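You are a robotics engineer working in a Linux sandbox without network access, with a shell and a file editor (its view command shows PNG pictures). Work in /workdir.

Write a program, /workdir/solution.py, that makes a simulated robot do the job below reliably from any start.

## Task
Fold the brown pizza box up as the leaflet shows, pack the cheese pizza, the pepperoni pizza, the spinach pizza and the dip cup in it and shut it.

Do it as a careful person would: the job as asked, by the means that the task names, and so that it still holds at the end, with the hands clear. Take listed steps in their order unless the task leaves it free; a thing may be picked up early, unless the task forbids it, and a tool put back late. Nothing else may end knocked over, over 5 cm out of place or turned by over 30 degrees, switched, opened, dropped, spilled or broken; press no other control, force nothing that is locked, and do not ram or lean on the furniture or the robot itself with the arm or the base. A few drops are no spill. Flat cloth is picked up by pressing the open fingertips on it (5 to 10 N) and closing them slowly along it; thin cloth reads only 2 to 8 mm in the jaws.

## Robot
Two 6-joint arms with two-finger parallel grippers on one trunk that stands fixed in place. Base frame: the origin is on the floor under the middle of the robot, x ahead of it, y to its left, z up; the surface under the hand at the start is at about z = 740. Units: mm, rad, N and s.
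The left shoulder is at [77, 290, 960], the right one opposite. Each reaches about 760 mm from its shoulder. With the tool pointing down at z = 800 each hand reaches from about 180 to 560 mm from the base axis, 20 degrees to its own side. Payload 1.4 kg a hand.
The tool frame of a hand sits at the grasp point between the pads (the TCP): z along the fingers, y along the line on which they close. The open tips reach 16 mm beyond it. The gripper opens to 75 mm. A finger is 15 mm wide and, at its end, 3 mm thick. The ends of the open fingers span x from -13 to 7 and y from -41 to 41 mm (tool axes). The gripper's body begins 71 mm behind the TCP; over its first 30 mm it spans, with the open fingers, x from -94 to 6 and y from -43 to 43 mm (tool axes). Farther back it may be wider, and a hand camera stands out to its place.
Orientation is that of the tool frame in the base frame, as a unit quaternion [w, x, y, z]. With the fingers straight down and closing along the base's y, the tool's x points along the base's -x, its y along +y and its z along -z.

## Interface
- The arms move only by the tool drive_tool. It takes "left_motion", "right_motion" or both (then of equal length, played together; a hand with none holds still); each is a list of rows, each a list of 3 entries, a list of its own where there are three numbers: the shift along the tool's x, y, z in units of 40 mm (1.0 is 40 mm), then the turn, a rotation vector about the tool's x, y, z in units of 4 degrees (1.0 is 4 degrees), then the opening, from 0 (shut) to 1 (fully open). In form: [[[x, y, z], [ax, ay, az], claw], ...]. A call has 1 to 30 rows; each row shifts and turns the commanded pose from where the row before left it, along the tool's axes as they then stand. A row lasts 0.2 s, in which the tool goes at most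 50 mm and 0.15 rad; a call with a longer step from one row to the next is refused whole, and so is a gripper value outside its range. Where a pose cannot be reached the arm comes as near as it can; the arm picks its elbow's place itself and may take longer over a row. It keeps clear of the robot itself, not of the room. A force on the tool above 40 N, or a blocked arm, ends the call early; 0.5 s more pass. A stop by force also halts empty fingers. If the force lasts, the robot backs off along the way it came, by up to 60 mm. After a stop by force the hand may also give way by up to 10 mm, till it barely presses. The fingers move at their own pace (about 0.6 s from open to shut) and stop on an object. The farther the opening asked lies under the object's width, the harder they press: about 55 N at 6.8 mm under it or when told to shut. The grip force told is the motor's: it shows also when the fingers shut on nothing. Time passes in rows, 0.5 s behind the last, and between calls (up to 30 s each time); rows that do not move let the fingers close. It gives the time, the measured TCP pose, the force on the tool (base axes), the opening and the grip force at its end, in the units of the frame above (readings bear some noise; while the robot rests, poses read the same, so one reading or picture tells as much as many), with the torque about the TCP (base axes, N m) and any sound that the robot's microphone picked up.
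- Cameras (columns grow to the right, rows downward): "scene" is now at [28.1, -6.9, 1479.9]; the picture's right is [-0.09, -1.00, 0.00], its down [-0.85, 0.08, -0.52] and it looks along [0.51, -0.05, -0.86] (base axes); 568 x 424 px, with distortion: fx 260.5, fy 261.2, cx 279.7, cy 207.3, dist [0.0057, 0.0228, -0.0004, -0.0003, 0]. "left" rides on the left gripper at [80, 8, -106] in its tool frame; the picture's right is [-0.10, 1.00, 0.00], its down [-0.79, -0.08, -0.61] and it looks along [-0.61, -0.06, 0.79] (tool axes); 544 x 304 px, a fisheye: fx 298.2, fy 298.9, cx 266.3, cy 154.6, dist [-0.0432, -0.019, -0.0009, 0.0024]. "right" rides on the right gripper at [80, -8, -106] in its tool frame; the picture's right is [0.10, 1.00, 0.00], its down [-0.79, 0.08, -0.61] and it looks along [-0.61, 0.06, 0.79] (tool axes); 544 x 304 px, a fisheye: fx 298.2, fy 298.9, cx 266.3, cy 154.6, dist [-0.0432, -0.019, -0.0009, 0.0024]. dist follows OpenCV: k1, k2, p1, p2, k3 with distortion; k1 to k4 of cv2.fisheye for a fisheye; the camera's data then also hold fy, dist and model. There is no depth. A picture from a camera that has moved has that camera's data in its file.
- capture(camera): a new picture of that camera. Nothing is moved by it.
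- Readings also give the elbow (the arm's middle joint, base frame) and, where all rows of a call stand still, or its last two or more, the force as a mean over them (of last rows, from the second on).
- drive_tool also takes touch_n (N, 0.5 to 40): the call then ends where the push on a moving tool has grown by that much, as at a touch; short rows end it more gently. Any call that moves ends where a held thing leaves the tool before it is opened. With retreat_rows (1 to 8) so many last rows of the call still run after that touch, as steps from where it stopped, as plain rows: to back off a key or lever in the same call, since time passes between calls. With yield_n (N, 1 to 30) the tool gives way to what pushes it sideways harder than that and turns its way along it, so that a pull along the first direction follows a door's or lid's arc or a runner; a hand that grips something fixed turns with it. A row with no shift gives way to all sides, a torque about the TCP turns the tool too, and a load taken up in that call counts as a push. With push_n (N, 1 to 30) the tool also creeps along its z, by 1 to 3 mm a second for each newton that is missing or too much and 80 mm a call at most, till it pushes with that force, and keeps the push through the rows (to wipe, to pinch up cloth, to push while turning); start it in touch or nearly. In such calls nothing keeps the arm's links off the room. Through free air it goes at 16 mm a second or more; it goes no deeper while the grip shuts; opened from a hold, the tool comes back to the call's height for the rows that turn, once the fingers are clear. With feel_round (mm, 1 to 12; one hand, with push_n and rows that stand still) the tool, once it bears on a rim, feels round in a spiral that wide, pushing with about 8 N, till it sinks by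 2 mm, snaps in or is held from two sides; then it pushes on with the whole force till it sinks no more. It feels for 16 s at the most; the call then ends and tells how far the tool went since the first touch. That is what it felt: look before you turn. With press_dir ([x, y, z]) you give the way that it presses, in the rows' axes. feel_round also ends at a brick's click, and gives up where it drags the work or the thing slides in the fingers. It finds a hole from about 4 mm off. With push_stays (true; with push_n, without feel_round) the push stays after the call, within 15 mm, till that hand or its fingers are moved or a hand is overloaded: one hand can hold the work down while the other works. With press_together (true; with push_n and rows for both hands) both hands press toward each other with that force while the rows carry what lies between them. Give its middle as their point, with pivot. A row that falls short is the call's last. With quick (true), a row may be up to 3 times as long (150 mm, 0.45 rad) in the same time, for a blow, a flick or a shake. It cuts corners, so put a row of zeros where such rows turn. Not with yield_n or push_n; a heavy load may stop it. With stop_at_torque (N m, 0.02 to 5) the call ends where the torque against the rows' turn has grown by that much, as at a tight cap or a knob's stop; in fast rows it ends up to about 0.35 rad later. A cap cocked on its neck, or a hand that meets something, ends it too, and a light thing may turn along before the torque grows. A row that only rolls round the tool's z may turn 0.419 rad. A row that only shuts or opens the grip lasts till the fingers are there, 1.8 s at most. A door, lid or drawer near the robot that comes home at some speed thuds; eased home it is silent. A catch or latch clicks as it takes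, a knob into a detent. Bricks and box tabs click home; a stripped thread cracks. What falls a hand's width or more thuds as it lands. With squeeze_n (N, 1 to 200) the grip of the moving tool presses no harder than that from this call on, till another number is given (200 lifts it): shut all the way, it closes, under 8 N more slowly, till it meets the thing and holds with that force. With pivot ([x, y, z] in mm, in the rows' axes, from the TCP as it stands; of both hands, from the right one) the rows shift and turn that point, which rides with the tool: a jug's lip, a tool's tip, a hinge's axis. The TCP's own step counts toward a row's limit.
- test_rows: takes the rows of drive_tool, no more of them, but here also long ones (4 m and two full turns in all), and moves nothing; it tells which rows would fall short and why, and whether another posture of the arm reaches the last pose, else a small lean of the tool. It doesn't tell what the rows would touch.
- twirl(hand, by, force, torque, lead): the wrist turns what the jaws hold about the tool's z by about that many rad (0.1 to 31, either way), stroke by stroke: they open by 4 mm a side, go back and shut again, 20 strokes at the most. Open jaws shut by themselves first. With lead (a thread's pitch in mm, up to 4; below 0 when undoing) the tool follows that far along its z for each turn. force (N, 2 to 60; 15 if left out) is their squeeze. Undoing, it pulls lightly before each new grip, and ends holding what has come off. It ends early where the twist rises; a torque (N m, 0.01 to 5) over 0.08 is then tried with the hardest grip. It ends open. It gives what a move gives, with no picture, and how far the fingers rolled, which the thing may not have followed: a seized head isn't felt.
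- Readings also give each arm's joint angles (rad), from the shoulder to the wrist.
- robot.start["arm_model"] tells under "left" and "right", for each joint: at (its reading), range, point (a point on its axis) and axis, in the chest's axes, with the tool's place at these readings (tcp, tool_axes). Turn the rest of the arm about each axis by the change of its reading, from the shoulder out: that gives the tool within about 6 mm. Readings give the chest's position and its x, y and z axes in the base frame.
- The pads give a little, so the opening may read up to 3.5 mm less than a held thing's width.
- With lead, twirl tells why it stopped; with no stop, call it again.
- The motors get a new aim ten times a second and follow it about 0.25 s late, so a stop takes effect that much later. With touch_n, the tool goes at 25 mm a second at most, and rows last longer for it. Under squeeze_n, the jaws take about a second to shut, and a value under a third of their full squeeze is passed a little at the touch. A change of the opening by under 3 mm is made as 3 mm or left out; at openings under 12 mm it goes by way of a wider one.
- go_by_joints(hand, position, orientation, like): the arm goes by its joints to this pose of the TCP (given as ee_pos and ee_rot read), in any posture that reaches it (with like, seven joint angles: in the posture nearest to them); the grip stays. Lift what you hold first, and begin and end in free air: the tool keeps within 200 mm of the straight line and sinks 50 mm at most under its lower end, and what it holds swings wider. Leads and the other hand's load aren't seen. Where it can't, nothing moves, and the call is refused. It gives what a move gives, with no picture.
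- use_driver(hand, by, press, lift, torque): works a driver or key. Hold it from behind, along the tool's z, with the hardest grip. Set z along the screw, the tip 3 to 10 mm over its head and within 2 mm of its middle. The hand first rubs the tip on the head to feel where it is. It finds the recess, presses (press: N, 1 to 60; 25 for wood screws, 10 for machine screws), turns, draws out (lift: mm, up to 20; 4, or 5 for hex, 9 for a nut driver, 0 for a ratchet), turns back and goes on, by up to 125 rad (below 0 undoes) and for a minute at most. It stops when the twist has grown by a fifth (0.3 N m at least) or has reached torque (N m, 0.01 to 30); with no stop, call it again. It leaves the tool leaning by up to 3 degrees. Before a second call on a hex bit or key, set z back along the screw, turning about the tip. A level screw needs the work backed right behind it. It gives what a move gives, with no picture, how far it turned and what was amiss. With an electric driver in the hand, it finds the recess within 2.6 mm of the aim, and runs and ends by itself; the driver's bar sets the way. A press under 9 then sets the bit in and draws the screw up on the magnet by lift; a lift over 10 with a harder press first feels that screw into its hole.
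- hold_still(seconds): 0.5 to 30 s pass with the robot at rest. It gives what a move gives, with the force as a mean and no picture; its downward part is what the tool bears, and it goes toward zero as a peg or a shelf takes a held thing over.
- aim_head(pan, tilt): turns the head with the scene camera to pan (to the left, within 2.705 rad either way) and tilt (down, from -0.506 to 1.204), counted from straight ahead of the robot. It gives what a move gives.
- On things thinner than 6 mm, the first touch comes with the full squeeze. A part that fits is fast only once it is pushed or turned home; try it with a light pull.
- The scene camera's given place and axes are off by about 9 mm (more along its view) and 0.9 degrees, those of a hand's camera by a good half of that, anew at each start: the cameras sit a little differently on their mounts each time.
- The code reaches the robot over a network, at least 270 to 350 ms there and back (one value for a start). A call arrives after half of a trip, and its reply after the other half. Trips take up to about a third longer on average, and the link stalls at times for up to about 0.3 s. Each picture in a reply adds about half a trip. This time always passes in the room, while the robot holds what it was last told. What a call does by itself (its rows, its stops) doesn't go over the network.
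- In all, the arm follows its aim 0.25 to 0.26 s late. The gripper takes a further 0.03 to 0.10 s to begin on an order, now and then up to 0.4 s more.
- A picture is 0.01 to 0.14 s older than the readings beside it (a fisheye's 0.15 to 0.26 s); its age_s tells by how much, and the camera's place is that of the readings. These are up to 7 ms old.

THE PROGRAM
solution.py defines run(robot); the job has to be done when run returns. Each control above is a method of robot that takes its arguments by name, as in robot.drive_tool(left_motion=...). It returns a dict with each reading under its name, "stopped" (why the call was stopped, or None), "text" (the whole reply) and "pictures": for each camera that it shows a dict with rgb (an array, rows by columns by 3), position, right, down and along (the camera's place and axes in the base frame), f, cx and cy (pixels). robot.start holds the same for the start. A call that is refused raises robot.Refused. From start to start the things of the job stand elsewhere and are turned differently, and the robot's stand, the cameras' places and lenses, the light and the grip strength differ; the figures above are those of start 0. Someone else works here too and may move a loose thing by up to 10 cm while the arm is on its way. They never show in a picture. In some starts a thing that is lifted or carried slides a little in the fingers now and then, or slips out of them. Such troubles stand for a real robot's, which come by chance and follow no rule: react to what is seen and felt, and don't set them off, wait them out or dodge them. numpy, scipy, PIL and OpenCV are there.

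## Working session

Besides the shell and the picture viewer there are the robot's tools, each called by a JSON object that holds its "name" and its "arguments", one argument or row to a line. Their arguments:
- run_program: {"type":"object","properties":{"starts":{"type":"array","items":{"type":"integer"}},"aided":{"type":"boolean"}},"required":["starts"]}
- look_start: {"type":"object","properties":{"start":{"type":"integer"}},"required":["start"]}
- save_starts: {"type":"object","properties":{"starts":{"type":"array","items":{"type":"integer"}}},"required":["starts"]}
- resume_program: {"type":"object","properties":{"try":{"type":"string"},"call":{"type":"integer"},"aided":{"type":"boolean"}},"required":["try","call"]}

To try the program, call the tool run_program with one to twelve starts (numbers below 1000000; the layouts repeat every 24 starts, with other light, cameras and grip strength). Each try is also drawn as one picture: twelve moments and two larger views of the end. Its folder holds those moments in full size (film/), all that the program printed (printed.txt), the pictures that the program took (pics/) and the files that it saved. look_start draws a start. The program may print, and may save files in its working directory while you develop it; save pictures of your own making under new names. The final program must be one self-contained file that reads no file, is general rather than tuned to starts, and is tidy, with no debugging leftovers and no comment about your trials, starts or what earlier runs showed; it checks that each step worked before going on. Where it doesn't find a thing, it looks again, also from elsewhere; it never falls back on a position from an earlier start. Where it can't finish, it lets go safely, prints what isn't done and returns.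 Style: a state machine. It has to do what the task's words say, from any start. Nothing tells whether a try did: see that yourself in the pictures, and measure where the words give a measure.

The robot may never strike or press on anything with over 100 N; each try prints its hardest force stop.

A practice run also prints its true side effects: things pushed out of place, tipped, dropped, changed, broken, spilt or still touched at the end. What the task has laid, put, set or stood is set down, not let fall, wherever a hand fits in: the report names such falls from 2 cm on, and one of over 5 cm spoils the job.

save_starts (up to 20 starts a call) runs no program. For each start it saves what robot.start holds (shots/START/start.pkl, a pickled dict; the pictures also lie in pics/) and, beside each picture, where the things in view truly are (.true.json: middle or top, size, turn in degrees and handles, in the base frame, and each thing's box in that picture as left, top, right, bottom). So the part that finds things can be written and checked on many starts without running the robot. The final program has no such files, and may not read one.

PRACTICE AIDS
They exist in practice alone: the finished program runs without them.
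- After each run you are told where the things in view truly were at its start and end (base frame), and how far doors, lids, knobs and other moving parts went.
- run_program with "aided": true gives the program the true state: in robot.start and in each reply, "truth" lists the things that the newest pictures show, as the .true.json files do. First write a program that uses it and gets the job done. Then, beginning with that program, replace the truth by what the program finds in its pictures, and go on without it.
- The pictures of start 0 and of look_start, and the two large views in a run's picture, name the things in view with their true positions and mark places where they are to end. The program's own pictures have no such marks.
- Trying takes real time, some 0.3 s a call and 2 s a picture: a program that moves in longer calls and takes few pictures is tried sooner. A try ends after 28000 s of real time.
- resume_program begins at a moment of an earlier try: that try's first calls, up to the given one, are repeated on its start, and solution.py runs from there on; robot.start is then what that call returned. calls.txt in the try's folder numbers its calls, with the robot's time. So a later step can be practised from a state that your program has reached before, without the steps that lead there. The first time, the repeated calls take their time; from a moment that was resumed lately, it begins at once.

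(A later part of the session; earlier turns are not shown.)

```bash
cd /workdir; ls runs | tail -5; head -c 3000 runs/071_start0/printed.txt; echo; sed -n 1,200p runs/071_start0/detail.txt | cut -c1-220 | sed -n '1,110p'
```

```text
067_start4
068_start4
069_start4
071_start0
071_start4
#6 == calibrate t=12
#47 == shift t=84
shift: a move ended early: clock: 122.4
left_ee_pos: [317.0, 153.2, 756.5]
left_ee_rot: [0.067, 0.694, 0.712, -0.089]
left_force: [6.2, 3.7, 8.3]
left_moment: [0.01, -0.07, -0.12]
left_width: 0.0
left_finger_force: 37.6
left_joint angles: [0.527, 0.461, 0.0, 2.231, 0.363, 1.367, -1.009]
left_elbow: [179.0, 231.0, 1197.0]
right_ee_pos: [316.9, -146.1, 759.3]
right_ee_rot: [0.145, -0.001, 0.989, 0.031]
right_force: [5.8, 1.4, 10.5]
right_moment: [-0.03, -0.09, 0.06]
right_width: 0.0
right_finger_force: 35.9
right_joint angles: [0.518, 0.382, 0.0, 2.363, 0.11, 1.658, 0.503]
right_elbow: [163.0, -240.9, 1204.9]
right hand out of reach, approached as far as the arm can: row 2 (row 2: the arm would meet the robot's body; short by 3.0 mm and 0.0 rad)
left joints allow a turn about the tool's z of: [1.047, -3.142]
right joints allow a turn about the tool's z of: [1.571, -2.793]
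chest position: [-0.1, 0.1, 960.1]
chest axes: [[1.0, 0.0, 0.0001], [0.0, 1.0, -0.0001], [-0.0001, 0.0001, 1.0]]
head pan, tilt: [0.002, 1.0]
#74 == shift t=138
#97 == shift t=185
#120 == make_fold t=231
make_fold: a move ended early: stopped in row 3 (left hand): the force on the tool passed its limit at 43 N (the readings are from after the stop); the commanded pose is now the measured one
#137 measured {'far side': (0, 0), 'far front ear': (0, 0), 'far back ear': (0, 0)}
#137 == make_fold t=277
make_fold: a move ended early: stopped in row 3 (left hand): the force on the tool passed its limit at 49 N (the readings are from after the stop); the commanded pose is now the measured one
#154 measured {'far side': (1, 0), 'far front ear': (1, 0), 'far back ear': (0, 0)}
#154 == make_fold t=321
make_fold: a move ended early: stopped in row 3 (left hand): the force on the tool passed its limit at 41 N (the readings are from after the stop); the commanded pose is now the measured one
#172 measured {'far side': (2, 0), 'far front ear': (-1, 0), 'far back ear': (1, 0)}
#172 == make_fold t=367
make_fold: a move ended early: stopped in row 3 (left hand): the force on the tool passed its limit at 40 N (the readings are from after the stop); the commanded pose is now the measured one
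#190 measured {'far side': (0, 0), 'far front ear': (-1, 0), 'far back ear': (-2, 0)}
#190 == make_fold t=414
make_fold: a move ended early: stopped in row 3 (left hand): the force on the tool passed its limit at 42 N (the readings are from after the stop); the commanded pose is now the measured one
#207 measured {'far side': (2, 0), 'far front ear': (-1, 0), 'far back ear': (1, 0)}
#207 == make_fold t=457
make_fold: a move ended early: stopped in row 3 (left hand): the force on the tool passed its limit at 47 N (the readings are from after the stop); the commanded pose is now the measured one
#224 measured {'far side': (0, 0), 'far front ear': (-1, 0), 'far back ear': (0, 0)}
#224 == give_up t=501
Not finished: the far side is not folded, nothing is packed and the box is no
#6 fit scene 0.98 [491.7 -26.4  17.5] err [ 2.7 12.6  0.5]
#6 == calibrate t=12
#9 look_from l aim [ -8.1 -15.2  97.6] off [-0.2  3.8  2.7] f [0. 0. 0.] load [ 1.1 -3.  -5.4] F [-1.6  3.   0.6] w 75.2 
#10 fit hand 0.98 [498.  -34.5  17.3] err [9.  4.5 0.3]
#12 look_from l aim [-89.2  -3.  105.2] off [ 4.7 -0.4 -1.9] f [0. 0. 0.] load [-1.3  0.1  1.3] F [ 3.8 -6.5 -1. ] w 75.2 
#13 fit hand 0.99 [498.  -34.4  17.2] err [9.  4.6 0.2]
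#15 look_from l aim [-111.7   -6.2   97.6] off [-0.2  2.4 -2.2] f [0. 0. 0.] load [-0.4  0.1  2.1] F [ 0.   1.8 -1.6] w 75.2 
#16 fit hand 1.00 [498.3 -34.4  17.1] err [9.3 4.6 0.1]
#18 look_from l aim [-59.2 -35.2  80.3] off [-2.7  0.6  1.1] f [0. 0. 0.] load [ 2.3 -2.9 -4.6] F [-0.4  0.8  2.4] w 75.2 
#19 fit hand 0.93 [498.5 -34.5  17.2] err [9.5 4.5 0.2]
#21 look_from l aim [-115.5  -23.8  110.3] off [ 2.2 -0.4 -3.7] f [0. 0. 0.] load [-0.7  1.9  2.9] F [ 2.2 -3.3 -1.5] w 75.2 
#22 fit hand 0.88 [498.6 -34.3  17.2] err [9.6 4.7 0.2]
#24 look_from l aim [-9.2 -2.8 96.5] off [-0.8  1.7  0.4] f [0. 0. 0.] load [0.1 0.  1.1] F [-3.7  3.7  1.4] w 75.2 
#25 fit hand 0.98 [498.2 -34.   17.3] err [9.2 5.  0.3]
#28 look_from r aim [   2.9 -108.2   75.2] off [-3.2 -0.4 -0.5] f [0. 0. 0.] load [0.1 0.  1.6] F [-7.   0.2  0.2] w 75.2 
#29 fit hand 0.98 [492.6 -39.5  16.9] err [ 3.6 -0.5 -0.1]
#31 look_from r aim [ 9.9  5.5 75.2] off [-4.2 -1.  -2.7] f [0. 0. 0.] load [ 0.1 -0.   0.7] F [ 0.6 -0.2 -1.2] w 75.2 
#32 fit hand 0.92 [491.6 -40.   16.8] err [ 2.6 -1.  -0.2]
#34 look_from r aim [-40.6 226.8 109.2] off [-2.5 -2.6 -5.6] f [0. 0. 0.] load [-0.9 -1.3  4.3] F [ 3.4  2.2 -1.7] w 75.2 
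#35 fit hand 0.99 [490.  -39.9  16.6] err [ 1.  -0.9 -0.4]
#37 look_from r aim [-46.3 205.4  95.5] off [-2.  -2.  -4.7] f [0. 0. 0.] load [-0.5 -1.2  3.5] F [ 5.3  2.9 -1.9] w 75.2 
#38 fit hand 0.94 [490.  -40.   16.5] err [ 1.  -1.  -0.5]
#40 look_from r aim [ 25.7 109.9  81.4] off [1.3 0.  1. ] f [0. 0. 0.] load [-2.1 -1.8  2.4] F [-6.1 -1.1  1.6] w 75.2 
#41 fit hand 0.92 [490.  -39.9  16.5] err [ 1.  -0.9 -0.5]
#43 look_from r aim [ -5.5 237.8 133.9] off [-1.7  0.2 -2.1] f [0. 0. 0.] load [-1.  -1.7  1.3] F [-0.4 -0.7 -2.7] w 75.2 
#44 fit hand 0.99 [489.8 -39.9  16.5] err [ 0.8 -0.9 -0.5]
#46 moved px 0.03214793293893166
#47 whereabouts [0. 0.] 0.0
#47 fit scene 0.99 [489.9 -39.7  16.5] err [ 0.9 -0.7 -0.5]
#47 place [390. -84. 740.] 5 557 282.0 640.0 {'chee': [432.0, 380.0, 752.0], 'pepp': [507.0, -385.0, 752.0], 'spin': [530.0, 368.0, 752.0], 'dip ': [415.0, -410.0, 752.0]}
#47 == shift t=84
#49 land r aim [-70. -70.   8.] off [-1.7  0.1  1.5] f [0. 0. 0.] load [ 0.8  0.  -4. ] F [-0.4  0.2  2.8] w 0.0 
#50 land r aim [-70. -70.   2.] off [-2.7  0.2  0.6] f [0. 0. 0.] load [ 0.4 -0.1 -1.8] F [-1.4  0.1  2.5] w 0.0 
#51 land r aim [-70.  -70.    0.3] off [-2.5 -0.   0.9] f [0. 0. 0.] load [ 0.9  0.  -3. ] F [-4.6  0.4  3. ] w 0.0 
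#52 land r aim [-70.  -70.   -1.4] off [-2.6 -0.   2.3] f [0. 0. 0.] load [ 1.5  0.1 -6.2] F [-3.7 -0.1  5.6] w 0.0 
#53 land r aim [-70.  -70.   -3.1] off [-2.8 -0.3  3.4] f [0. 0. 0.] load [ 2.1  0.3 -8.9] F [-6.2 -0.4 10.4] w 0.0 
#54 press r aim [-70.4 -70.    1.2] off [-3.   0.1  0. ] f [ 0.  0. -6.] load [ 0.7 -0.1 -7.2] F [-5.4 -0.7  9.8] w 0.0 
#55 press r aim [-70.4 -70.    1.2] off [-3.6 -0.3 -0.6] f [  0.   0. -10.] load [ 0.3  0.  -9.9] F [ 1.2  0.3 12.5] w 0.0 
#56 press r aim [-70.4 -70.    0.6] off [-3.6 -0.3  0. ] f [  0.   0. -10.] load [  0.5   0.  -11.2] F [ 0.7  0.3 13.2] w 0.0 
#58 land l aim [-69.8 230.2   8. ] off [0.4 2.  1.2] f [0. 0. 0.] load [-0.2 -1.  -4.5] F [-0.2  0.6  1.4] w 0.0 
#59 land l aim [-69.8 230.2   2. ] off [-0.2  1.7  2.1] f [0. 0. 0.] load [ 0.1 -1.  -6.9] F [-0.2  1.1  2.2] w 0.0 
#60 land l aim [-69.8 230.2   0.3] off [0.  2.1 1.9] f [0. 0. 0.] load [-0.1 -1.1 -6.5] F [-0.8 -0.2  1.4] w 0.0 
#61 land l aim [-69.8 230.2  -1.4] off [-0.3  1.7  2.2] f [0. 0. 0.] load [ 0.1 -0.9 -7.2] F [-0.1  0.9  4.2] w 0.0 
#62 land l aim [-69.8 230.2  -3.1] off [-0.6  1.8  3.5] f [0. 0. 0.] load [  0.4  -1.3 -11.5] F [-2.8  2.7  9.2] w 0.0 
#63 press l aim [-70.1 230.8   1.5] off [-0.5  1.9  0.4] f [ 0.  0. -6.] load [-0.1 -0.6 -7.6] F [0.7 0.1 6. ] w 0.0 
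#64 press l aim [-70.1 230.8   1.9] off [-0.5  2.3 -0.3] f [  0.   0. -10.] load [-0.2 -0.5 -9.6] F [ 0.5 -1.4  8.9] w 0.0 
#65 press l aim [-70.1 230.8   1.6] off [-0.7  2.  -0.1] f [  0.   0. -10.] load [ -0.1  -0.4 -10. ] F [ 1.2 -0.1 10.5] w 0.0 
#66 drag r aim [-70.8 -70.4   0.6] off [10.9  2.4  0.8] f [ -4.2  -0.9 -10. ] load [-8.5 -1.5 -4.1] F [5.7 0.3 9.7] w 0.0 
#66 drag l aim [-70.7 230.5   1.6] off [ 4.3  3.9 -0.4] f [ -3.6  -2.4 -10. ] load [-5.1 -4.  -7.2] F [5.7 3.1 7.7] w 0.0 
#67 drag r aim [-67.9 -70.    1.4] off [0. 0. 0.] f [0. 0. 0.] load [0. 0. 0.] F [ 5.8  1.4 10.5] w 0.0 
#67 drag l aim [-70.  231.8   1.2] off [0. 0. 0.] f [0. 0. 0.] load [0. 0. 0.] F [6.2 3.7 8.3] w 0.0 
#68 withdraw l aim [-70.6 239.6  35.4] off [-17.7  -3.8  -4.9] f [0. 0. 0.] load [ 5.   3.9 10.1] F [-0.6 -0.6 -3.1] w 15.2 
#71 withdraw r aim [-78.2 -70.2  35.2] off [-29.  -11.7  -5.8] f [0. 0. 0.] load [7.6 1.7 5.9] F [ 1.3 -0.8 -3. ] w 15.2 
#74 whereabouts [20.  4.] 6.0
#74 fit scene 0.97 [411.7 -78.7   5.8] err [ 1.7 -0.7 -0.2]
#74 place [390. -84. 740.] 5 167 282.0 640.0 {'chee': [432.0, 382.0, 752.0], 'pepp': [510.0, -385.0, 752.0], 'spin': [530.0, 368.0, 752.0], 'dip ': [415.0, -415.0, 752.0]}
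#74 == shift t=138
#76 land r aim [-70. -70.   8.] off [ 0.2 -0.8  1.1] f [0. 0. 0.] load [ 0.7  0.7 -4.9] F [-0.8  0.7  3.4] w 0.0 
#77 land r aim [-70. -70.   2.] off [-0.5 -0.8  1. ] f [0. 0. 0.] load [ 0.7  0.5 -4.7] F [-0.  -0.2  2.6] w 0.0 
#78 land r aim [-70.  -70.    0.3] off [-0.7 -0.8  1.8] f [0. 0. 0.] load [ 1.   0.6 -7.5] F [-4.9 -0.8  9.3] w 0.0 
#79 press r aim [-70.1 -70.    2.3] off [-0.9 -0.7  0.2] f [ 0.  0. -6.] load [ 0.2  0.2 -7.7] F [0.8 1.1 7.3] w 0.0 
#80 press r aim [-70.1 -70.    2.5] off [-1.2 -0.9 -0.1] f [  0.   0. -10.] load [  0.2   0.2 -10.9] F [0.3 0.8 9.4] w 0.0 
#81 press r aim [-70.1 -70.    2.4] off [-0.9 -1.4 -0.3] f [  0.   0. -10.] load [ -0.1   0.3 -10. ] F [ 1.9  2.1 12.3] w 0.0 
#83 land l aim [-70. 230.   8.] off [-1.4  0.   1.3] f [0. 0. 0.] load [ 0.8 -0.3 -5.7] F [ 0.  -0.9  2.6] w 0.0 
#84 land l aim [-70. 230.   2.] off [-1.6  0.   1.3] f [0. 0. 0.] load [ 0.8 -0.3 -5.7] F [-0.2  0.5  1.8] w 0.0 
#85 land l aim [-70.  230.    0.3] off [-2.1 -0.   1.7] f [0. 0. 0.] load [ 0.9 -0.3 -6.9] F [ 0.  -0.5  5.5] w 0.0 
#86 land l aim [-70.  230.   -1.4] off [-1.6  0.2  2.9] f [0. 0. 0.] load [  1.   -0.7 -11.8] F [-2.4  0.7 10.3] w 0.0 
#87 press l aim [-70.1 230.2   1.9] off [-1.7  0.2  0.1] f [ 0.  0. -6.] load [ 0.5  0.  -7.2] F [-2.4  1.   7.7] w 0.0 
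#88 press l aim [-70.1 230.2   2. ] off [-2.   0.2 -0.1] f [  0.   0. -10.] load [  0.5   0.2 -10.2] F [ 0.8 -0.8  9.9] w 0.0 
#89 press l aim [-70.1 230.2   1.9] off [-2.   0.2 -0.1] f [  0.   0. -10.] load [  0.5   0.2 -10.2] F [ 0.6  0.  10.2] w 0.0 
#90 drag r aim [-70.  -70.1   2.4] off [11.8 -0.6 -0.3] f [ -4.3   0.3 -10. ] load [-8.7  0.5 -3. ] F [ 5.7 -0.5  7.5] w 0.0 
#90 drag l aim [-70.2 230.1   1.9] off [-1.6 -0.1 -0.3] f [  2.5   3.5 -10. ] load [ 2.8  3.8 -9.4] F [-0.4 -2.9 12.8] w 0.0 
#91 drag r aim [-85.8 -69.3   2.4] off [11.8  0.6  0.1] f [ -4.3   0.3 -10. ] load [-8.   0.5 -4.6] F [ 4.9 -3.7  9.2] w 0.0 
#91 drag l aim [-64.5 230.5   1.9] off [-3.8  1.4 -0.2] f [  2.5   3.5 -10. ] load [ 3.1  3.5 -9.7] F [-4.7 -0.5 11.1] w 0.0 
#92 drag r aim [-78.1 -72.    2.4] off [4.4 2.5 0.1] f [ -4.3   0.3 -10. ] load [-5.  -0.4 -9.9] F [1.4 0.7 8.8] w 0.0 
#92 drag l aim [-69.2 226.    1.9] off [-0.2  4.5 -0.3] f [  2.5   3.5 -10. ] load [ 2.   2.  -9.9] F [-0.3  0.3 12.3] w 0.0 
#93 drag r aim [-73.7 -69.5   2.5] off [2.7 0.4 0.5] f [  0.   0. -10.] load [ -0.3   0.2 -12.1] F [-2.6 -0.2  6.4] w 0.0 
#93 drag l aim [-69.4 230.5   1.6] off [0.2 0.7 0. ] f [  0.   0. -10.] load [-0.2 -0.2 -9.6] F [ 1.1 -2.  12.7] w 0.0 
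#94 let_up l aim [-69.4 230.5  31.6] off [-0.3  2.1 -1.7] f [0. 0. 0.] load [-1.  -0.1  5.9] F [-1.3  0.5 -2.9] w 0.0 
#94 let_up r aim [-73.7 -69.5  32.5] off [ 0.7 -0.3 -0.8] f [0. 0. 0.] load [-0.4  0.   2.4] F [ 0.2  0.3 -3.4] w 0.0 
#97 whereabouts [8. 4.] 3.0
#97 fit scene 0.98 [398.2 -82.4   1.5] err [ 0.2 -1.4 -0.5]
#97 place [390. -84. 740.] 5 48 282.0 640.0 {'chee': [432.0, 378.0, 752.0], 'pepp': [507.0, -385.0, 752.0], 'spin': [530.0, 368.0, 752.0], 'dip ': [412.0, -415.0, 752.0]}
#97 == shift t=185
#99 land r aim [-70. -70.   8.] off [-0.5 -1.3  1.4] f [0. 0. 0.] load [ 0.8  0.8 -6.6] F [-0.7 -0.5  2.9] w 0.0 
#100 land r aim [-70. -70.   2.] off [-0.6 -0.9  1.6] f [0. 0. 0.] load [ 0.9  0.7 -7.2] F [-1.4 -1.   2.1] w 0.0 
#101 land r aim [-70.  -70.    0.3] off [-0.5 -0.9  2.5] f [0. 0. 0.] load [  1.2   1.  -10.8] F [-0.5  0.2  7.5] w 0.0 
#102 press r aim [-70.  -70.    2.7] off [-0.5 -1.1  0.1] f [ 0.  0. -6.] load [ 0.2  0.4 -7.3] F [1.7 1.4 7.7] w 0.0 
#103 press r aim [-70.  -70.    2.8] off [-0.7 -1.2 -0.2] f [  0.   0. -10.] load [  0.2   0.4 -10.4] F [0.5 0.3 8.8] w 0.0 
#104 press r aim [-70.  -70.    2.6] off [-0.7 -1.2 -0.1] f [  0.   0. -10.] load [  0.2   0.4 -10.7] F [-0.4  0.3  9. ] w 0.0 
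#106 land l aim [ 10. 230.   8.] off [-1.6 -1.   1.6] f [0. 0. 0.] load [ 1.4 -0.1 -5.4] F [-1.  -0.4  2.1] w 0.0 
#107 land l aim [ 10. 230.   2.] off [-1.3 -1.1  2. ] f [0. 0. 0.] load [ 1.5 -0.2 -6.5] F [-0.6 -0.1  3.2] w 0.0 
#108 land l aim [ 10.  230.    0.3] off [-1.1 -0.8  2.6] f [0. 0. 0.] load [ 1.6 -0.5 -8.3] F [0.1 0.6 3.2] w 0.0 
#109 land l aim [ 10.  230.   -1.4] off [-1.2 -1.1  3.1] f [0. 0. 0.] load [ 1.8 -0.5 -9.4] F [-1.6  0.4  6.6] w 0.0 
#110 press l aim [  9.9 230.    1.8] off [-1.4 -1.   0.2] f [ 0.  0. -6.] load [ 0.2  0.4 -6.7] F [ 3.2 -1.1  5.5] w 0.0 
#111 press l aim [  9.9 230.    2.1] off [-1.4 -0.7 -0.4] f [  0.   0. -10.] load [ 0.2  0.4 -9.6] F [-3.9  1.3  8.4] w 0.0 
#112 press l aim [  9.9 230.    1.6] off [-1.4 -0.7  0. ] f [  0.   0. -10.] load [  0.3   0.3 -10.7] F [-3.8  0.7  8.9] w 0.0 
#113 drag r aim [-70.1 -69.9   2.6] off [ 5.6 -1.5 -0.3] f [ -4.3   0.1 -10. ] load [-6.3  0.7 -6.9] F [ 6.2 -1.4 10.2] w 0.0 
#113 drag l aim [  9.8 230.1   1.6] off [-1.8 -1.6 -0.3] f [ -3.2  -2.9 -10. ] load [-2.9 -2.2 -9.6] F [-0.2  3.4 10.8] w 0.0 
#114 drag r aim [-79.5 -67.4   2.6] off [ 9.9 -2.9 -0.6] f [ -4.3   0.1 -10. ] load [-7.9  1.5 -3.8] F [ 5.6 -1.2  8.5] w 0.0 
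#114 drag l aim [ 14.5 234.4   1.6] off [-6.2 -3.9 -0.3] f [ -3.2  -2.9 -10. ] load [-1.9 -1.1 -9.6] F [-1.5  0.8 12.4] w 0.0 
#115 drag r aim [-83.2 -64.5   2.6] off [ 9.9 -4.2 -0.2] f [ -4.3   0.1 -10. ] load [-7.7  2.1 -6.5] F [ 5.8 -4.   8.1] w 0.0 
#115 drag l aim [ 19.8 232.9   1.6] off [-11.3  -2.2  -0.3] f [ -3.2  -2.9 -10. ] load [ -0.6  -1.5 -11.6] F [-2.9  1.7 11.7] w 0.0 
#116 drag r aim [-73.3 -68.7   2.4] off [ 3.8 -0.9 -0.2] f [  0.   0. -10.] load [-0.8  0.6 -9.6] F [-1.6 -0.5 11.9] w 0.0 
#116 drag l aim [  8.5 230.6   1.3] off [-0.3 -1.   0.1] f [  0.   0. -10.] load [  0.4   0.2 -10.6] F [ 3.2 -0.1 13.1] w 0.0 
#117 let_up l aim [  8.5 230.6  31.3] off [ 0.   0.1 -2.7] f [0. 0. 0.] load [-1.   0.6  6.8] F [ 0.7  0.  -2.7] w 0.0 
#117 let_up r aim [-73.3 -68.7  32.4] off [-0.3 -0.4 -0.8] f [0. 0. 0.] load [-0.3 -0.1  2.2] F [ 1.   0.5 -2.8] w 0.0 
#120 whereabouts [0. 4.] 0.0
#120 fit scene 0.97 [395.2 -82.3   0.9] err [ 0.2 -1.3 -0.1]
#120 place [390. -84. 740.] 5 25 282.0 640.0 {'chee': [432.0, 382.0, 752.0], 'pepp': [508.0, -385.0, 752.0], 'spin': [530.0, 368.0, 752.0], 'dip ': [415.0, -410.0, 752.0]}
```

```bash
cd /workdir; ls -l --time-style=full-iso runs/071_start0/ck* runs/071_start4/ck* | awk '{print $7,$9}' | sed -n '1p;5p;11p;12p;16p;24p'; sed -n '111,140p' runs/071_start0/detail.txt | cut -c1-220; echo; grep -n '' runs/071_start4/detail.txt | awk -F'[#: ]' '$3>=104 && $3<=165' | cut -d: -f2- | cut -c1-200
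```

```text
06:47:08.530653838 runs/071_start0/ck0006.pkl
06:50:19.373695051 runs/071_start0/ck0120.pkl
06:54:01.150256848 runs/071_start0/ck0224.pkl
06:54:08.833706020 runs/071_start0/ck0230.pkl
06:49:49.397693617 runs/071_start4/ck0104.pkl
06:58:02.589717195 runs/071_start4/ck0304.pkl
#120 == make_fold t=231
#120 team 3.5 right [148. -60.   0.] [-0.19, 0.25, -0.95] holder [-35. -20.   3.] [0.17, -0.52, -0.84]
#122 land l aim [-35. -20.   8.] off [-0.3  1.2  1.4] f [0. 0. 0.] load [ 3.  -4.2 -7. ] F [-1.  -0.8  1.6] w 0.0 
#123 land l aim [-35. -20.   2.] off [-0.7  0.8  2.5] f [0. 0. 0.] load [  4.3  -5.7 -10.5] F [-0.3  0.5  4.2] w 0.0 
#124 land l aim [-35.  -20.    0.3] off [0.3 0.1 3.6] f [0. 0. 0.] load [  4.4  -6.  -11.5] F [-0.1  1.5  5. ] w 0.0 
#125 press l aim [-34.9 -20.3   3.4] off [-1.1  3.5 -3.2] f [  0.    0.  -16.8] load [ -2.3   2.4 -12.5] F [ 0.5 -1.3 11.3] w 0.0 
#126 press l aim [-34.9 -20.3   0.2] off [-4.   8.6 -8.2] f [  0.   0. -28.] load [ -3.3   3.6 -19.5] F [-4.1  3.8 24.5] w 0.0 
#127 press l aim [-31.9 -20.8   2.1] off [0. 0. 0.] f [0. 0. 0.] load [0. 0. 0.] F [-4.9  3.9 13.2] w 0.0 
#128 withdraw l aim [-38.4  -2.4  31.2] off [ -4.9   8.1 -11.7] f [0. 0. 0.] load [-5.   5.6 17.1] F [ 2.1 -3.2 -3.8] w 15.2 
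#131 withdraw r aim [-101.4 -466.8  235. ] off [ 1.  -1.2 -2.2] f [0. 0. 0.] load [-0.3  0.8  4.9] F [-0.1  1.8 -2.9] w 74.8 
#134 whereabouts [-4.  8.] 0.0
#134 fit scene 0.97 [394.8 -79.2   0.4] err [ 1.8 -4.2 -0.6]
#134 place [395. -84. 740.] 0 6 286.0 644.0 {'chee': [432.0, 380.0, 752.0], 'pepp': [510.0, -388.0, 752.0], 'spin': [530.0, 365.0, 752.0], 'dip ': [417.0, -417.0, 752.0]}
#136 look_from l aim [86.2 88.1 98.1] off [-1.8  2.2  0.9] f [0. 0. 0.] load [ 2.4 -2.7 -2.4] F [-0.1 -0.1  2.3] w 74.4 
#137 fit hand 0.93 [393.6 -74.8   0.3] err [ 0.6  0.2 -0.7]
#137 measured {'far side': (0, 0), 'far front ear': (0, 0), 'far back ear': (0, 0)}
#137  TRUE [393. -75.   1.] 0 {}
#137 == make_fold t=277
#137 team 3.4 right [148. -60.   0.] [-0.19, 0.25, -0.95] holder [-35. -20.   3.] [0.17, -0.52, -0.84]
#139 land l aim [-35. -20.   8.] off [-1.9  0.7  1.2] f [0. 0. 0.] load [ 3.5 -3.8 -7.6] F [-1.2 -0.1  2.3] w 0.0 
#140 land l aim [-35. -20.   2.] off [-2.4 -0.5  1.6] f [0. 0. 0.] load [ 3.5 -3.2 -7.4] F [-3.   3.2  5. ] w 0.0 
#141 land l aim [-35.  -20.    0.3] off [-1.1 -1.9  3.1] f [0. 0. 0.] load [ 3.6 -3.5 -8.4] F [-3.   3.6  6. ] w 0.0 
#142 press l aim [-35.  -20.1   3.2] off [-2.7  1.5 -3.8] f [  0.    0.  -16.8] load [-2.9  4.5 -9.7] F [-1.8  1.1 15.6] w 0.0 
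#143 press l aim [-35.  -20.1  -0.6] off [-4.8  7.7 -8.9] f [  0.   0. -28.] load [ -4.1   5.  -16.5] F [-5.3  3.3 27.3] w 0.0 
#144 press l aim [-32.7 -22.4   1.8] off [0. 0. 0.] f [0. 0. 0.] load [0. 0. 0.] F [-3.   3.1 12.3] w 0.0 
#145 withdraw l aim [-39.3  -3.9  30.8] off [ -4.3   7.8 -12.2] f [0. 0. 0.] load [-5.9  6.1 19.9] F [ 1.9 -4.7 -3.1] w 15.2 
#148 withdraw r aim [ -94.3 -475.9  235. ] off [ 2.  -0.6 -1.4] f [0. 0. 0.] load [-0.7  0.3  2. ] F [-1.2  2.  -2.4] w 74.8 
#151 whereabouts [0. 4.] 0.0
#151 fit scene 0.97 [393.7 -73.6  -0. ] err [ 1.7 -2.6 -0. ]
#151 place [395. -84. 740.] 0 28 286.0 644.0 {'chee': [432.0, 380.0, 752.0], 'pepp': [510.0, -387.0, 752.0], 'spin': [530.0, 365.0, 752.0], 'dip ': [417.0, -415.0, 752.0]}

#104 whereabouts [4. 0.] 0.0
#104 fit scene 0.94 [389.8 -84.1   0.7] err [-7.2  6.9 -0.3]
#104 place [380. -84. 740.] 15 43 274.0 652.0 {'chee': [462.0, 387.0, 752.0], 'pepp': [580.0, -475.0, 752.0], 'spin': [542.0, 447.0, 752.0], 'dip ': [487.0, -444.0, 752.0]}
#104 == make_fold t=196
#104 team 2.7 right [148. -60.   0.] [-0.19, 0.25, -0.95] holder [-35. -60.   3.] [0.33, -0.57, -0.75]
#106 land l aim [-35. -60.   8.] off [-0.2  1.4  1.7] f [0. 0. 0.] load [ 3.3 -4.2 -6.5] F [-0.  -0.4  2.8] w 0.0 
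#107 land l aim [-35. -60.   2.] off [-0.5  1.9  1.1] f [0. 0. 0.] load [ 2.8 -3.7 -5.5] F [-0.5  0.9  2.4] w 0.0 
#108 land l aim [-35.  -60.    0.3] off [-0.4  2.1  1. ] f [0. 0. 0.] load [ 2.8 -3.7 -5.5] F [-1.2 -0.1  2.2] w 0.0 
#109 land l aim [-35.  -60.   -1.4] off [-0.3  2.1  1.2] f [0. 0. 0.] load [ 2.8 -3.7 -5.8] F [-0.2 -0.4  2.9] w 0.0 
#110 land l aim [-35.  -60.   -3.1] off [-0.6  2.3  0.9] f [0. 0. 0.] load [ 2.9 -3.8 -5.8] F [-3.   4.   4.4] w 0.0 
#111 land l aim [-35.  -60.   -4.8] off [0.2 0.9 2.4] f [0. 0. 0.] load [ 3.4 -4.3 -7.3] F [-1.6  2.5  5.4] w 0.0 
#112 land l aim [-35.  -60.   -6.5] off [ 1.1 -0.5  3.7] f [0. 0. 0.] load [ 3.7 -4.6 -8.1] F [-2.4  3.3  5.8] w 0.0 
#113 land l aim [-35.  -60.   -8.2] off [ 1.8 -1.9  5.4] f [0. 0. 0.] load [ 4.1 -4.9 -9.5] F [-3.   4.   8.2] w 0.0 
#114 press l aim [-36.2 -57.1   0.3] off [-1.5 -0.2 -3.5] f [  0.    0.  -16.8] load [-3.4  4.9 -9.5] F [ 0.2 -1.1 10.7] w 0.0 
#115 press l aim [-36.2 -57.1  -3.2] off [-4.9  3.  -5.2] f [  0.   0. -28.] load [ -1.5   3.4 -23.6] F [ 0.9 -0.3 23.2] w 0.0 
#116 press l aim [-36.2 -57.1  -8.4] off [-5.6  5.7 -5.5] f [  0.   0. -28.] load [ -0.2   1.3 -26.1] F [-2.6  3.9 28.7] w 0.0 
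#117 whereabouts [ 4. -4.] 0.0
#119 land r aim [148.2 -60.2   5. ] off [-0.7 -2.   2.2] f [0. 0. 0.] load [ 0.5  0.9 -2.7] F [0.  0.  1.7] w 75.0 
#120 land r aim [148.2 -60.2  -1. ] off [-1.  -2.1  1.6] f [0. 0. 0.] load [ 0.5  0.8 -2.2] F [-8.9 -2.2  1. ] w 75.0 
#121 land r aim [148.2 -60.2  -2.7] off [-0.1 -1.8  2.4] f [0. 0. 0.] load [ 0.3  0.8 -3. ] F [-3.9 -0.8  2. ] w 75.0 
#122 land r aim [148.2 -60.2  -4.4] off [ 0.  -1.7  2.9] f [0. 0. 0.] load [ 0.3  0.8 -3.7] F [-1.   0.4  5. ] w 75.0 
#123 bend r aim [148.4 -60.   -1. ] off [-0.8 -2.  -0.3] f [ 0.  0. -7.] load [ 0.   0.5 -6.4] F [-8.1 -2.1  7.5] w 75.0 
#123 bend l aim [-36.2 -57.1  -8.4] off [-6.1  5.  -5.6] f [  0.   0. -28.] load [  0.3   1.2 -26.6] F [-3.7  5.  29.5] w 0.0 
#124 bend r aim [140.4 -60.   -1. ] off [-7.5 -1.4 -3.2] f [-20.    0.3  -7. ] load [-18.5   0.2  -2.5] F [ 6.5 -1.1  9.2] w 75.0 
#124 bend l aim [-36.2 -57.1  -8.4] off [ 0.3  6.2 -3.3] f [ 12.   -0.2 -28. ] load [  8.9   2.  -22.7] F [-11.5   3.1  28.8] w 0.0 
#125 bend r aim [148. -60.  14.] off [-0.4  1.2  1.1] f [0. 0. 0.] load [ 0.3 -0.3 -1.4] F [-9.8 -2.6  2.2] w 75.0 
#125 bend l aim [-36.2 -57.1  -8.4] off [-5.7  5.1 -5.7] f [  0.   0. -28.] load [  0.2   1.  -26.4] F [-4.   7.3 30.9] w 0.0 
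#126 bend r aim [148.7 -60.   -1. ] off [-4.3  0.1 -0.2] f [ 0.  0. -7.] load [ 0.2 -0.4 -6.3] F [-3.  -1.3  8.3] w 74.8 
#126 bend l aim [-36.2 -57.1  -8.4] off [-5.6  4.9 -5.7] f [  0.   0. -28.] load [ -0.1   1.3 -25.6] F [-3.2  5.4 30.2] w 0.0 
#127 bend r aim [139.8 -60.   -1. ] off [-1.   2.1 -1.7] f [-10.    0.2  -7. ] load [-9.8 -0.8 -4.1] F [ 9.2  0.1 11.3] w 75.0 
#127 bend l aim [-36.2 -57.1  -8.4] off [-2.6  6.3 -5. ] f [  6.   -0.1 -28. ] load [  4.7   1.3 -24.9] F [-5.3  4.  29.3] w 0.0 
#128 bend r aim [129.  -60.   22.3] off [ 1.9  2.3 -1.1] f [-9.4  0.2  7.1] load [-9.5 -0.6  9.1] F [14.3  0.2 -3.2] w 75.0 
#128 bend l aim [-36.2 -57.1  -8.4] off [-2.7  6.2 -4.9] f [  5.6  -0.1 -28. ] load [  4.    1.7 -24. ] F [-8.6  5.8 29.4] w 0.0 
#129 bend r aim [103.6 -60.   36.3] off [7.9 1.9 0.4] f [-6.9  0.1  3.1] load [-8.5 -0.2  3.8] F [11.7  0.3  2.5] w 58.1 
#129 bend l aim [-36.2 -57.1  -8.4] off [-3.4  5.9 -5.4] f [  4.1  -0.1 -28. ] load [  2.5   2.1 -24. ] F [-5.9  3.7 29.7] w 0.0 
#130 bend r aim [ 89.6 -60.   36.1] off [-12.1   0.6  -2.6] f [-8.5  0.2  0.6] load [-5.3 -0.6  3. ] F [10.2  1.  -0.6] w 37.6 
#130 bend l aim [-36.2 -57.1  -8.4] off [-2.9  6.3 -5.3] f [  5.1  -0.1 -28. ] load [  3.9   1.1 -24.3] F [-9.1  6.8 30.8] w 0.0 
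#131 bend r aim [ 79.7 -60.   31.5] off [-9.7  0.7 -2.5] f [-5.3  0.1 -2.2] load [-2.8 -0.6  0.7] F [7.4 0.8 3.4] w 33.7 
#131 bend l aim [-36.2 -57.1  -8.4] off [-3.8  5.4 -5.2] f [  3.2  -0.1 -28. ] load [  2.3   1.3 -24.9] F [-4.3  3.6 28.8] w 0.0 
#132 bend r aim [ 68.4 -60.   23. ] off [-0.4  0.2 -0.2] f [-2.7  0.1 -4.4] load [-2.8 -0.1 -4.8] F [5.2 0.8 7.7] w 33.7 
#132 bend l aim [-36.2 -57.1  -8.4] off [-4.5  5.2 -5.6] f [  1.6  -0.  -28. ] load [  0.5   2.  -24. ] F [-3.3  3.6 30.1] w 0.0 
#134 bend r aim [117.2 -60.   58.5] off [ 1.3 -0.3 -0. ] f [0. 0. 0.] load [-0.6  0.1  1.2] F [-6.9 -1.4 -1.2] w 66.0 
#134 bend l aim [-36.2 -57.1  -8.4] off [-5.8  4.2 -5.8] f [  0.   0. -28.] load [  0.    1.6 -26. ] F [-3.7  6.7 31. ] w 0.0 
#136 let_up l aim [-36.2 -57.1  21.6] off [ 0.6  0.8 -3.4] f [0. 0. 0.] load [-3.7  4.   7.1] F [ 0.4 -1.8 -3.9] w 0.0 
#138 whereabouts [ 4. -4.] 0.0
#138 fit scene 0.94 [391.6 -86.4   1.1] err [-8.4  9.6  0.1]
#138 place [380. -84. 740.] 15 55 274.0 652.0 {'chee': [462.0, 390.0, 752.0], 'pepp': [578.0, -470.0, 752.0], 'spin': [540.0, 450.0, 752.0], 'dip ': [484.0, -442.0, 752.0]}
#140 look_from r aim [ 87.1 -95.2  85.8] off [-1.4 -1.3 -0.6] f [0. 0. 0.] load [0.3 0.4 0.5] F [ 1.3 -0.5  2. ] w 75.0 
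#141 fit hand 0.98 [391.2 -87.9   1.3] err [-8.8  8.1  0.3]
#141 measured {'far side': (82, 81), 'far front ear': (-2, -1), 'far back ear': (1, -1)}
#141  TRUE [400. -96.   1.] 0 {'far side': 81}
#141 == make_fold t=294
#141 team 2.3 left [-148.    -0.    -6.5] [0.19, -0.25, -0.95] holder [ 35. -40.   3.] [-0.17, 0.42, -0.89]
#143 land r aim [ 35. -40.   8.] off [-1.2  2.1  0.8] f [0. 0. 0.] load [ 0.6 -1.   1.2] F [-5.  -0.7  0.3] w 0.0 
#144 land r aim [ 35. -40.   2.] off [-0.7  1.9  1.5] f [0. 0. 0.] load [ 0.7 -0.4 -0.8] F [-2.3 -1.2  2.3] w 0.0 
#145 land r aim [ 35.  -40.    0.3] off [-0.7  1.8  2.7] f [0. 0. 0.] load [ 0.6  0.  -2.4] F [-3.3 -0.7  4.9] w 0.0 
#146 press r aim [ 35.  -40.    2.9] off [-0.6 -0.2 -1.8] f [  0.    0.  -16.8] load [ -0.2  -0.5 -15.2] F [ 3.4  0.9 15.9] w 0.0 
#147 press r aim [ 35.  -40.    1.1] off [-2.2 -0.3 -2. ] f [  0.   0. -28.] load [  0.6  -0.8 -24.7] F [-1.8  0.9 26.9] w 0.0 
#148 press r aim [ 35.  -40.   -0.9] off [-3.5  0.1 -0.8] f [  0.   0. -28.] load [  1.1  -0.8 -24.8] F [-1.7 -0.1 27.9] w 0.0 
#149 whereabouts [0. 0.] 0.0
#151 bend l aim [-148.1    0.    -6.5] off [-1.7  1.1  1.6] f [0. 0. 0.] load [ 1.  -1.2 -4.1] F [0.1 0.1 1.8] w 75.0 
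#151 bend r aim [ 35.  -40.   -0.9] off [-3.6  0.  -0.8] f [  0.   0. -28.] load [  1.1  -0.8 -24.9] F [-1.1 -0.4 27.9] w 0.0 
#152 bend l aim [-140.1    0.    -6.5] off [ 31.4 -13.1  10.4] f [10.  -2.3  3. ] load [ 1.4 -0.5 -1.8] F [-2.6  4.4  1.4] w 75.0 
#152 bend r aim [ 35.  -40.   -0.9] off [-7.6 -0.  -2.6] f [ -6.    1.4 -28. ] load [ -4.5  -0.6 -21.3] F [ 1.4  0.3 26.6] w 0.0 
#153 bend l aim [-140.1    0.    -6.5] off [ 3.3 -2.   1.8] f [0. 0. 0.] load [-0.8  0.3 -1.5] F [0.3 0.4 1.4] w 75.0 
#153 bend r aim [ 35.  -40.   -0.9] off [-3.3 -1.3 -0.8] f [  0.   0. -28.] load [  0.1   0.2 -27.8] F [-1.3  0.  27.9] w 0.0 
#154 withdraw l aim [-107.1    5.4   36.5] off [ 1.  -1.3 -1.7] f [0. 0. 0.] load [-1.3  0.9  3.8] F [ 1.6 -3.9 -1.7] w 75.0 
#157 withdraw r aim [ 37.6 -55.9  29.5] off [-2.   3.3 -2.9] f [0. 0. 0.] load [ 1.1 -2.6  4.9] F [ 0.5  0.5 -2.4] w 15.6 
#160 whereabouts [ 4. -4.] 0.0
#160 fit scene 0.95 [392.6 -88.1   1.3] err [-8.4  7.9 -0.7]
#160 place [380. -84. 740.] 15 63 274.0 652.0 {'chee': [465.0, 385.0, 752.0], 'pepp': [580.0, -472.0, 752.0], 'spin': [540.0, 450.0, 752.0], 'dip ': [484.0, -442.0, 752.0]}
#162 look_from r aim [-177.5  -16.8  103.9] off [-0.8 -2.4 -0.2] f [0. 0. 0.] load [ 0.6  2.6 -4.1] F [4.4 1.5 0.1] w 75.0 
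#163 fit hand 0.93 [392.1 -91.4   1.5] err [-8.9  4.6 -0.5]
#163 measured {'near side': (8, 0), 'near front ear': (0, 0), 'near back ear': (1, 0)}
#163  TRUE [401. -96.   2.] 0 {}
#163 == make_fold t=355
#163 team 2.4 left [-148.3   -0.     0.6] [0.2, -0.25, -0.95] holder [ 35. -40.   3.] [-0.17, 0.42, -0.89]
#165 land r aim [ 35. -40.   8.] off [-0.2 -1.4  2.4] f [0. 0. 0.] load [ 0.1  1.2 -2.7] F [-0.8 -0.3  2. ] w 0.0 
```

```bash
cd /workdir; grep -n '' runs/071_start4/detail.txt | awk -F'[#: ]' '$3<=76' | cut -d: -f2- | grep -v 'press\|let_up' | cut -c1-170; ls runs/071_start4/pics | head -80 | tr '\n' ' '; cat dev/angles.py | head -30; cat dev/mont.py
```

```text
#6 fit scene 0.97 [470.3 -66.6   5.4] err [4.3 5.4 0.4]
#6 == calibrate t=10
#9 look_from l aim [ 16.  149.6  76.8] off [0.6 1.8 2.5] f [0. 0. 0.] load [ 0.6 -1.2 -4.2] F [-1.   0.6  1. ] w 75.0 
#10 fit hand 0.99 [459.4 -58.    5.6] err [-6.6 14.   0.6]
#12 look_from l aim [-17.3 -37.9  96.9] off [-2.1  2.   1.1] f [0. 0. 0.] load [ 1.5 -1.7 -3. ] F [-4.5  6.  -0.2] w 75.0 
#13 fit hand 0.74 [457.7 -56.9   5. ] err [-8.3 15.1 -0. ]
#15 look_from l aim [-94.2 -32.2 104.6] off [ 0.9  3.5 -3.7] f [0. 0. 0.] load [-0.6 -0.3  3.1] F [ 3.9 -3.9  0. ] w 75.0 
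#16 fit hand 0.71 [456.  -56.7   4.9] err [-10.   15.3  -0.1]
#18 look_from l aim [ 9.6 -7.8 79.4] off [-0.2  2.4  0.2] f [0. 0. 0.] load [ 0.5 -1.7 -0.7] F [-5.1  2.7  1.4] w 75.0 
#19 fit hand 0.65 [455.9 -57.8   4.8] err [-10.1  14.2  -0.2]
#21 look_from l aim [-53.9 -78.5  79.4] off [-1.8  2.3 -4.6] f [0. 0. 0.] load [-1.4  1.7  5.3] F [ 2.8 -6.6 -1.9] w 75.0 
#22 fit hand 0.76 [454.8 -56.8   4.8] err [-11.2  15.2  -0.2]
#24 look_from l aim [-10.9 -37.2  96.1] off [ 1.3 -0.   2.1] f [0. 0. 0.] load [-0.3  0.1  0.2] F [-4.8  3.8  1. ] w 75.0 
#25 fit hand 0.69 [454.5 -57.3   4.8] err [-11.5  14.7  -0.2]
#28 look_from r aim [ 12.8 -21.4  76.7] off [-1.7 -2.4  1.7] f [0. 0. 0.] load [ 0.5  0.8 -3. ] F [-5.  -1.7  1.4] w 75.0 
#29 fit hand 0.95 [458.9 -62.5   4.7] err [-7.1  9.5 -0.3]
#31 look_from r aim [-43.  190.3  97.4] off [-2.4 -0.5  0.4] f [0. 0. 0.] load [ 1.3  0.9 -1.6] F [-1.7 -2.2  0.6] w 75.0 
#32 fit hand 0.99 [458.9 -63.3   4.9] err [-7.1  8.7 -0.1]
#34 look_from r aim [-24.9 155.8  80.2] off [-1.8 -2.5 -4. ] f [0. 0. 0.] load [-0.3 -1.3  3.6] F [ 5.2  3.6 -2.1] w 75.0 
#35 fit hand 0.98 [458.9 -63.4   4.8] err [-7.1  8.6 -0.2]
#37 look_from r aim [-123.   180.3  105. ] off [ 0.7  0.6 -2.6] f [0. 0. 0.] load [-0.5 -1.5  3.6] F [ 0.9  0.4 -2.5] w 75.0 
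#38 fit hand 0.97 [458.7 -63.6   4.9] err [-7.3  8.4 -0.1]
#40 look_from r aim [-74.9 236.   80.2] off [-1.9 -0.9  0.4] f [0. 0. 0.] load [ 2.7  2.7 -3.6] F [ 0.1 -0.3  2.8] w 75.0 
#41 fit hand 0.99 [458.6 -63.9   4.9] err [-7.4  8.1 -0.1]
#43 look_from r aim [-38.4 209.3 110. ] off [2.  1.1 2.6] f [0. 0. 0.] load [-0.7 -0.5 -0.3] F [-6.  -4.4  0.4] w 75.0 
#44 fit hand 0.99 [458.6 -64.    4.9] err [-7.4  8.  -0.1]
#46 moved px 0.031012595497990753
#47 whereabouts [0. 0.] 0.0
#47 fit scene 0.96 [459.  -64.    4.9] err [-7.   8.  -0.1]
#47 place [380. -84. 740.] 15 205 274.0 652.0 {'chee': [468.0, 385.0, 752.0], 'pepp': [580.0, -472.0, 752.0], 'spin': [542.0, 448.0, 752.0], 'dip ': [489.0, -442.0, 752.0
#47 == shift t=85
#49 land r aim [-50. -70.   8.] off [-1.3 -1.4  1.4] f [0. 0. 0.] load [ 0.4  0.7 -3.1] F [0.1 0.9 1.3] w 0.0 
#50 land r aim [-50. -70.   2.] off [-1.4 -1.8  1.3] f [0. 0. 0.] load [ 0.4  0.8 -3.5] F [-0.6 -0.1  2. ] w 0.0 
#51 land r aim [-50.  -70.    0.3] off [-1.2 -1.9  1.6] f [0. 0. 0.] load [ 0.6  1.  -4.4] F [-1.6 -0.2  2.5] w 0.0 
#52 land r aim [-50.  -70.   -1.4] off [-1.6 -1.7  2.4] f [0. 0. 0.] load [ 0.9  1.1 -6.1] F [-1.5 -0.4  5.9] w 0.0 
#57 land l aim [-29.9 260.1   8. ] off [-1.2  1.8  1.3] f [0. 0. 0.] load [ 0.8 -0.9 -4.3] F [ 1.2 -0.3  2.6] w 0.0 
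#58 land l aim [-29.9 260.1   2. ] off [-0.6  1.3  1.5] f [0. 0. 0.] load [ 0.8 -0.8 -4.7] F [0. 0. 2.] w 0.0 
#59 land l aim [-29.9 260.1   0.3] off [-0.4  2.1  1.5] f [0. 0. 0.] load [ 0.7 -1.1 -4.9] F [-0.6  0.3  1.4] w 0.0 
#60 land l aim [-29.9 260.1  -1.4] off [-0.4  1.8  1.4] f [0. 0. 0.] load [ 0.7 -1.  -4.7] F [-1.6 -0.5  2.8] w 0.0 
#61 land l aim [-29.9 260.1  -3.1] off [-0.6  1.4  1.7] f [0. 0. 0.] load [ 0.8 -0.9 -5.3] F [-0.1  0.2  2.8] w 0.0 
#62 land l aim [-29.9 260.1  -4.8] off [-0.2  2.   1.4] f [0. 0. 0.] load [ 0.6 -1.1 -4.7] F [-1.2  0.8  2.1] w 0.0 
#63 land l aim [-29.9 260.1  -6.5] off [-0.4  1.5  1.8] f [0. 0. 0.] load [ 0.8 -0.9 -5.5] F [ 0.5 -0.   3.1] w 0.0 
#64 land l aim [-29.9 260.1  -8.2] off [-0.8  2.1  2.6] f [0. 0. 0.] load [ 1.  -1.2 -8. ] F [-0.8  0.2  5.2] w 0.0 
#65 land l aim [-29.9 260.1  -9.9] off [-0.8  1.7  3.6] f [0. 0. 0.] load [  1.4  -1.3 -10.9] F [-1.9  0.6  8.7] w 0.0 
#69 drag r aim [-50.5 -70.1   0.8] off [11.4  1.  -0.3] f [ -4.2  -0.8 -10. ] load [-7.7 -1.2 -2.9] F [ 6.7 -0.4  9.2] w 0.0 
#69 drag l aim [-30.  260.   -6.5] off [9.  2.6 0.2] f [ -4.1  -1.3 -10. ] load [-6.7 -2.4 -7.3] F [ 6.7  1.4 11.7] w 0.0 
#70 drag r aim [-65.9 -71.6   0.8] off [11.5  0.  -0.1] f [ -4.2  -0.8 -10. ] load [-7.9 -0.8 -2.9] F [6.5 1.1 8.2] w 0.0 
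#70 drag l aim [-42.8 256.3  -6.5] off [10.7  3.5  0.4] f [ -4.1  -1.3 -10. ] load [-7.4 -2.7 -6.8] F [ 7.   2.6 13.5] w 0.0 
#71 drag r aim [-58.2 -68.8   0.8] off [ 4.9 -2.9 -0.4] f [ -4.2  -0.8 -10. ] load [-6.4 -0.1 -5.6] F [ 0.4  0.4 13.3] w 0.0 
#71 drag l aim [-36.7 257.   -6.5] off [6.7 2.6 0.7] f [ -4.1  -1.3 -10. ] load [ -6.1  -2.2 -10.2] F [ 1.5  1.7 13.9] w 0.0 
#72 drag r aim [-53.3 -71.7   0.4] off [ 3.3 -0.3  0.5] f [  0.   0. -10.] load [ -0.7   0.3 -10.3] F [-2.4  0.1 12.7] w 0.0 
#72 drag l aim [-30.  259.6  -5.8] off [3.  1.4 0.8] f [  0.   0. -10.] load [ -0.6  -0.6 -12.6] F [-0.8 -1.  10.4] w 0.0 
#76 whereabouts [24.  4.] 3.0
#76 fit scene 0.94 [402.  -80.5   1.9] err [-5.   7.5 -0.1]
#76 place [385. -84. 740.] 10 105 278.0 656.0 {'chee': [465.0, 387.0, 752.0], 'pepp': [582.0, -472.0, 752.0], 'spin': [542.0, 448.0, 752.0], 'dip ': [492.0, -442.0, 752.0
#76 == shift t=142
000_left.json 000_left.png 000_right.json 000_right.png 000_scene.json 000_scene.png 007_scene.json 007_scene.png 008_scene.json 008_scene.png 012_left.json 012_left.png 016_left.json 016_left.png 019_left.json 019_left.png 023_left.json 023_left.png 027_left.json 027_left.png 031_left.json 031_left.png 037_right.json 037_right.png 041_right.json 041_right.png 044_right.json 044_right.png 048_right.json 048_right.png 052_right.json 052_right.png 056_right.json 056_right.png 059_scene.json 059_scene.png 060_scene.json 060_scene.png 097_scene.json 097_scene.png 130_scene.json 130_scene.png 145_scene.json 145_scene.png 170_scene.json 170_scene.png 173_right.json 173_right.png 182_scene.json 182_scene.png 194_scene.json 194_scene.png 197_right.json 197_right.png 207_scene.json 207_scene.png 219_scene.json 219_scene.png 222_right.json 222_right.png 232_scene.json 232_scene.png 244_scene.json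 244_scene.png 247_right.json 247_right.png 275_scene.json 275_scene.png 284_scene.json 284_scene.png 296_scene.json 296_scene.png 299_right.json 299_right.png 309_scene.json 309_scene.png 320_scene.json 320_scene.png 323_right.json 323_right.png exec(open('/workdir/dev/off.py').read())
def lv(run,n):
    d=pickle.load(open(glob.glob(f'/workdir/runs/{run}*/view{int(n):04d}.pkl')[0],'rb'))
    v=View(dict(rgb=d['rgb'],position=d['p'],right=d['R'][:,0],down=d['R'][:,1],along=d['R'][:,2],f=d['f'][0],fy=d['f'][1],cx=d['c'][0],cy=d['c'][1],dist=d['dist'],model='fisheye' if d['fisheye'] else ''))
    v.d=d; return v
def tbox(v): 
    a=dict.fromkeys(NAMES,0.); a.update({k:x for k,x in v.d['true'].items() if k in a}); p=v.d['pose']+V(-2.8,1.4,0); return Box(*p,1,a)
if __name__=='__main__':
  ims=[]
  for run,ns,names in [('038',(125,129,131),['far side','far front ear','far back ear']),('038',(152,156,158),['near side','near front ear','near back ear']),('039',(177,181,183),['far front ear']),('039',(203,207,209),['near front ear']),
     ('042',(251,255,257),['front wall','wall top','inner wall']),('042',(289,293,295),['front wall','wall top','inner wall']),('048',(288,292,294),['front wall','wall top','inner wall']),('050',(358,363,365),['far back ear']),('050',(385,389,391),['near back ear']),
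     ('061',(434,438,440),['far wing']),('061',(473,477,479),['near wing']),('066',(515,519,521),['flap']),('066',(556,560,562),['back wall','lid']),('067',(590,594,596),['back wall','lid','flap'])]:
    vs=[]
    for n in ns:
        try: vs.append(lv(run,n))
        except IndexError: print('no',run,n)
    T=tbox(vs[-1]); out=[]
    for v in vs:
        share,move,_=v.register(T.folded({}),np.diag(np.repeat([3.,.7],3)**2),skip=names,reaches=(7,4,3)); out.append(f'{share:.2f}')
    print(run,names,[round(T.angles[n]) for n in names],out)
    for use in ([vs[-1]],[vs[0],vs[-1]],[vs[1],vs[-1]]):
        t=time.time(); g=[T.folded({n:(T.angles[n]+12)*k for n in names}) for k in (0,.5,1)]
        b=fold_to_fit(use,g,names,(25,12,6,3,1.5)); v=use[0]
        print('    ',[round(float(b.angles[n]-T.angles[n]),1) for n in names],f'{time.time()-t:.1f}s',end='')
        if v.fisheye: ims.append(draw(v,b,1))
    print()
  tile(ims[:15],3); tile(ims[15:],3,'/tmp/m2.png')
import sys
from PIL import Image, ImageDraw
def mont(files,out='/tmp/m.png',cols=3,scale=1.0):
    ims=[Image.open(f).convert('RGB') for f in files]
    ims=[i.resize((int(i.width*scale),int(i.height*scale)),Image.LANCZOS) for i in ims]
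    w=max(i.width for i in ims); rows=[ims[k:k+cols] for k in range(0,len(ims),cols)]
    hs=[max(i.height for i in r) for r in rows]
    W=Image.new('RGB',(w*min(cols,len(ims)),sum(hs)))
    y=0;k=0
    for r,h in zip(rows,hs):
        for j,i in enumerate(r):
            W.paste(i,(j*w,y)); ImageDraw.Draw(W).text((j*w+3,y+2),files[k].split('/')[-1],fill=(255,255,0)); k+=1
        y+=h
    W.save(out)
if __name__=='__main__':
    mont(sys.argv[3:],cols=int(sys.argv[1]),scale=float(sys.argv[2]))
```

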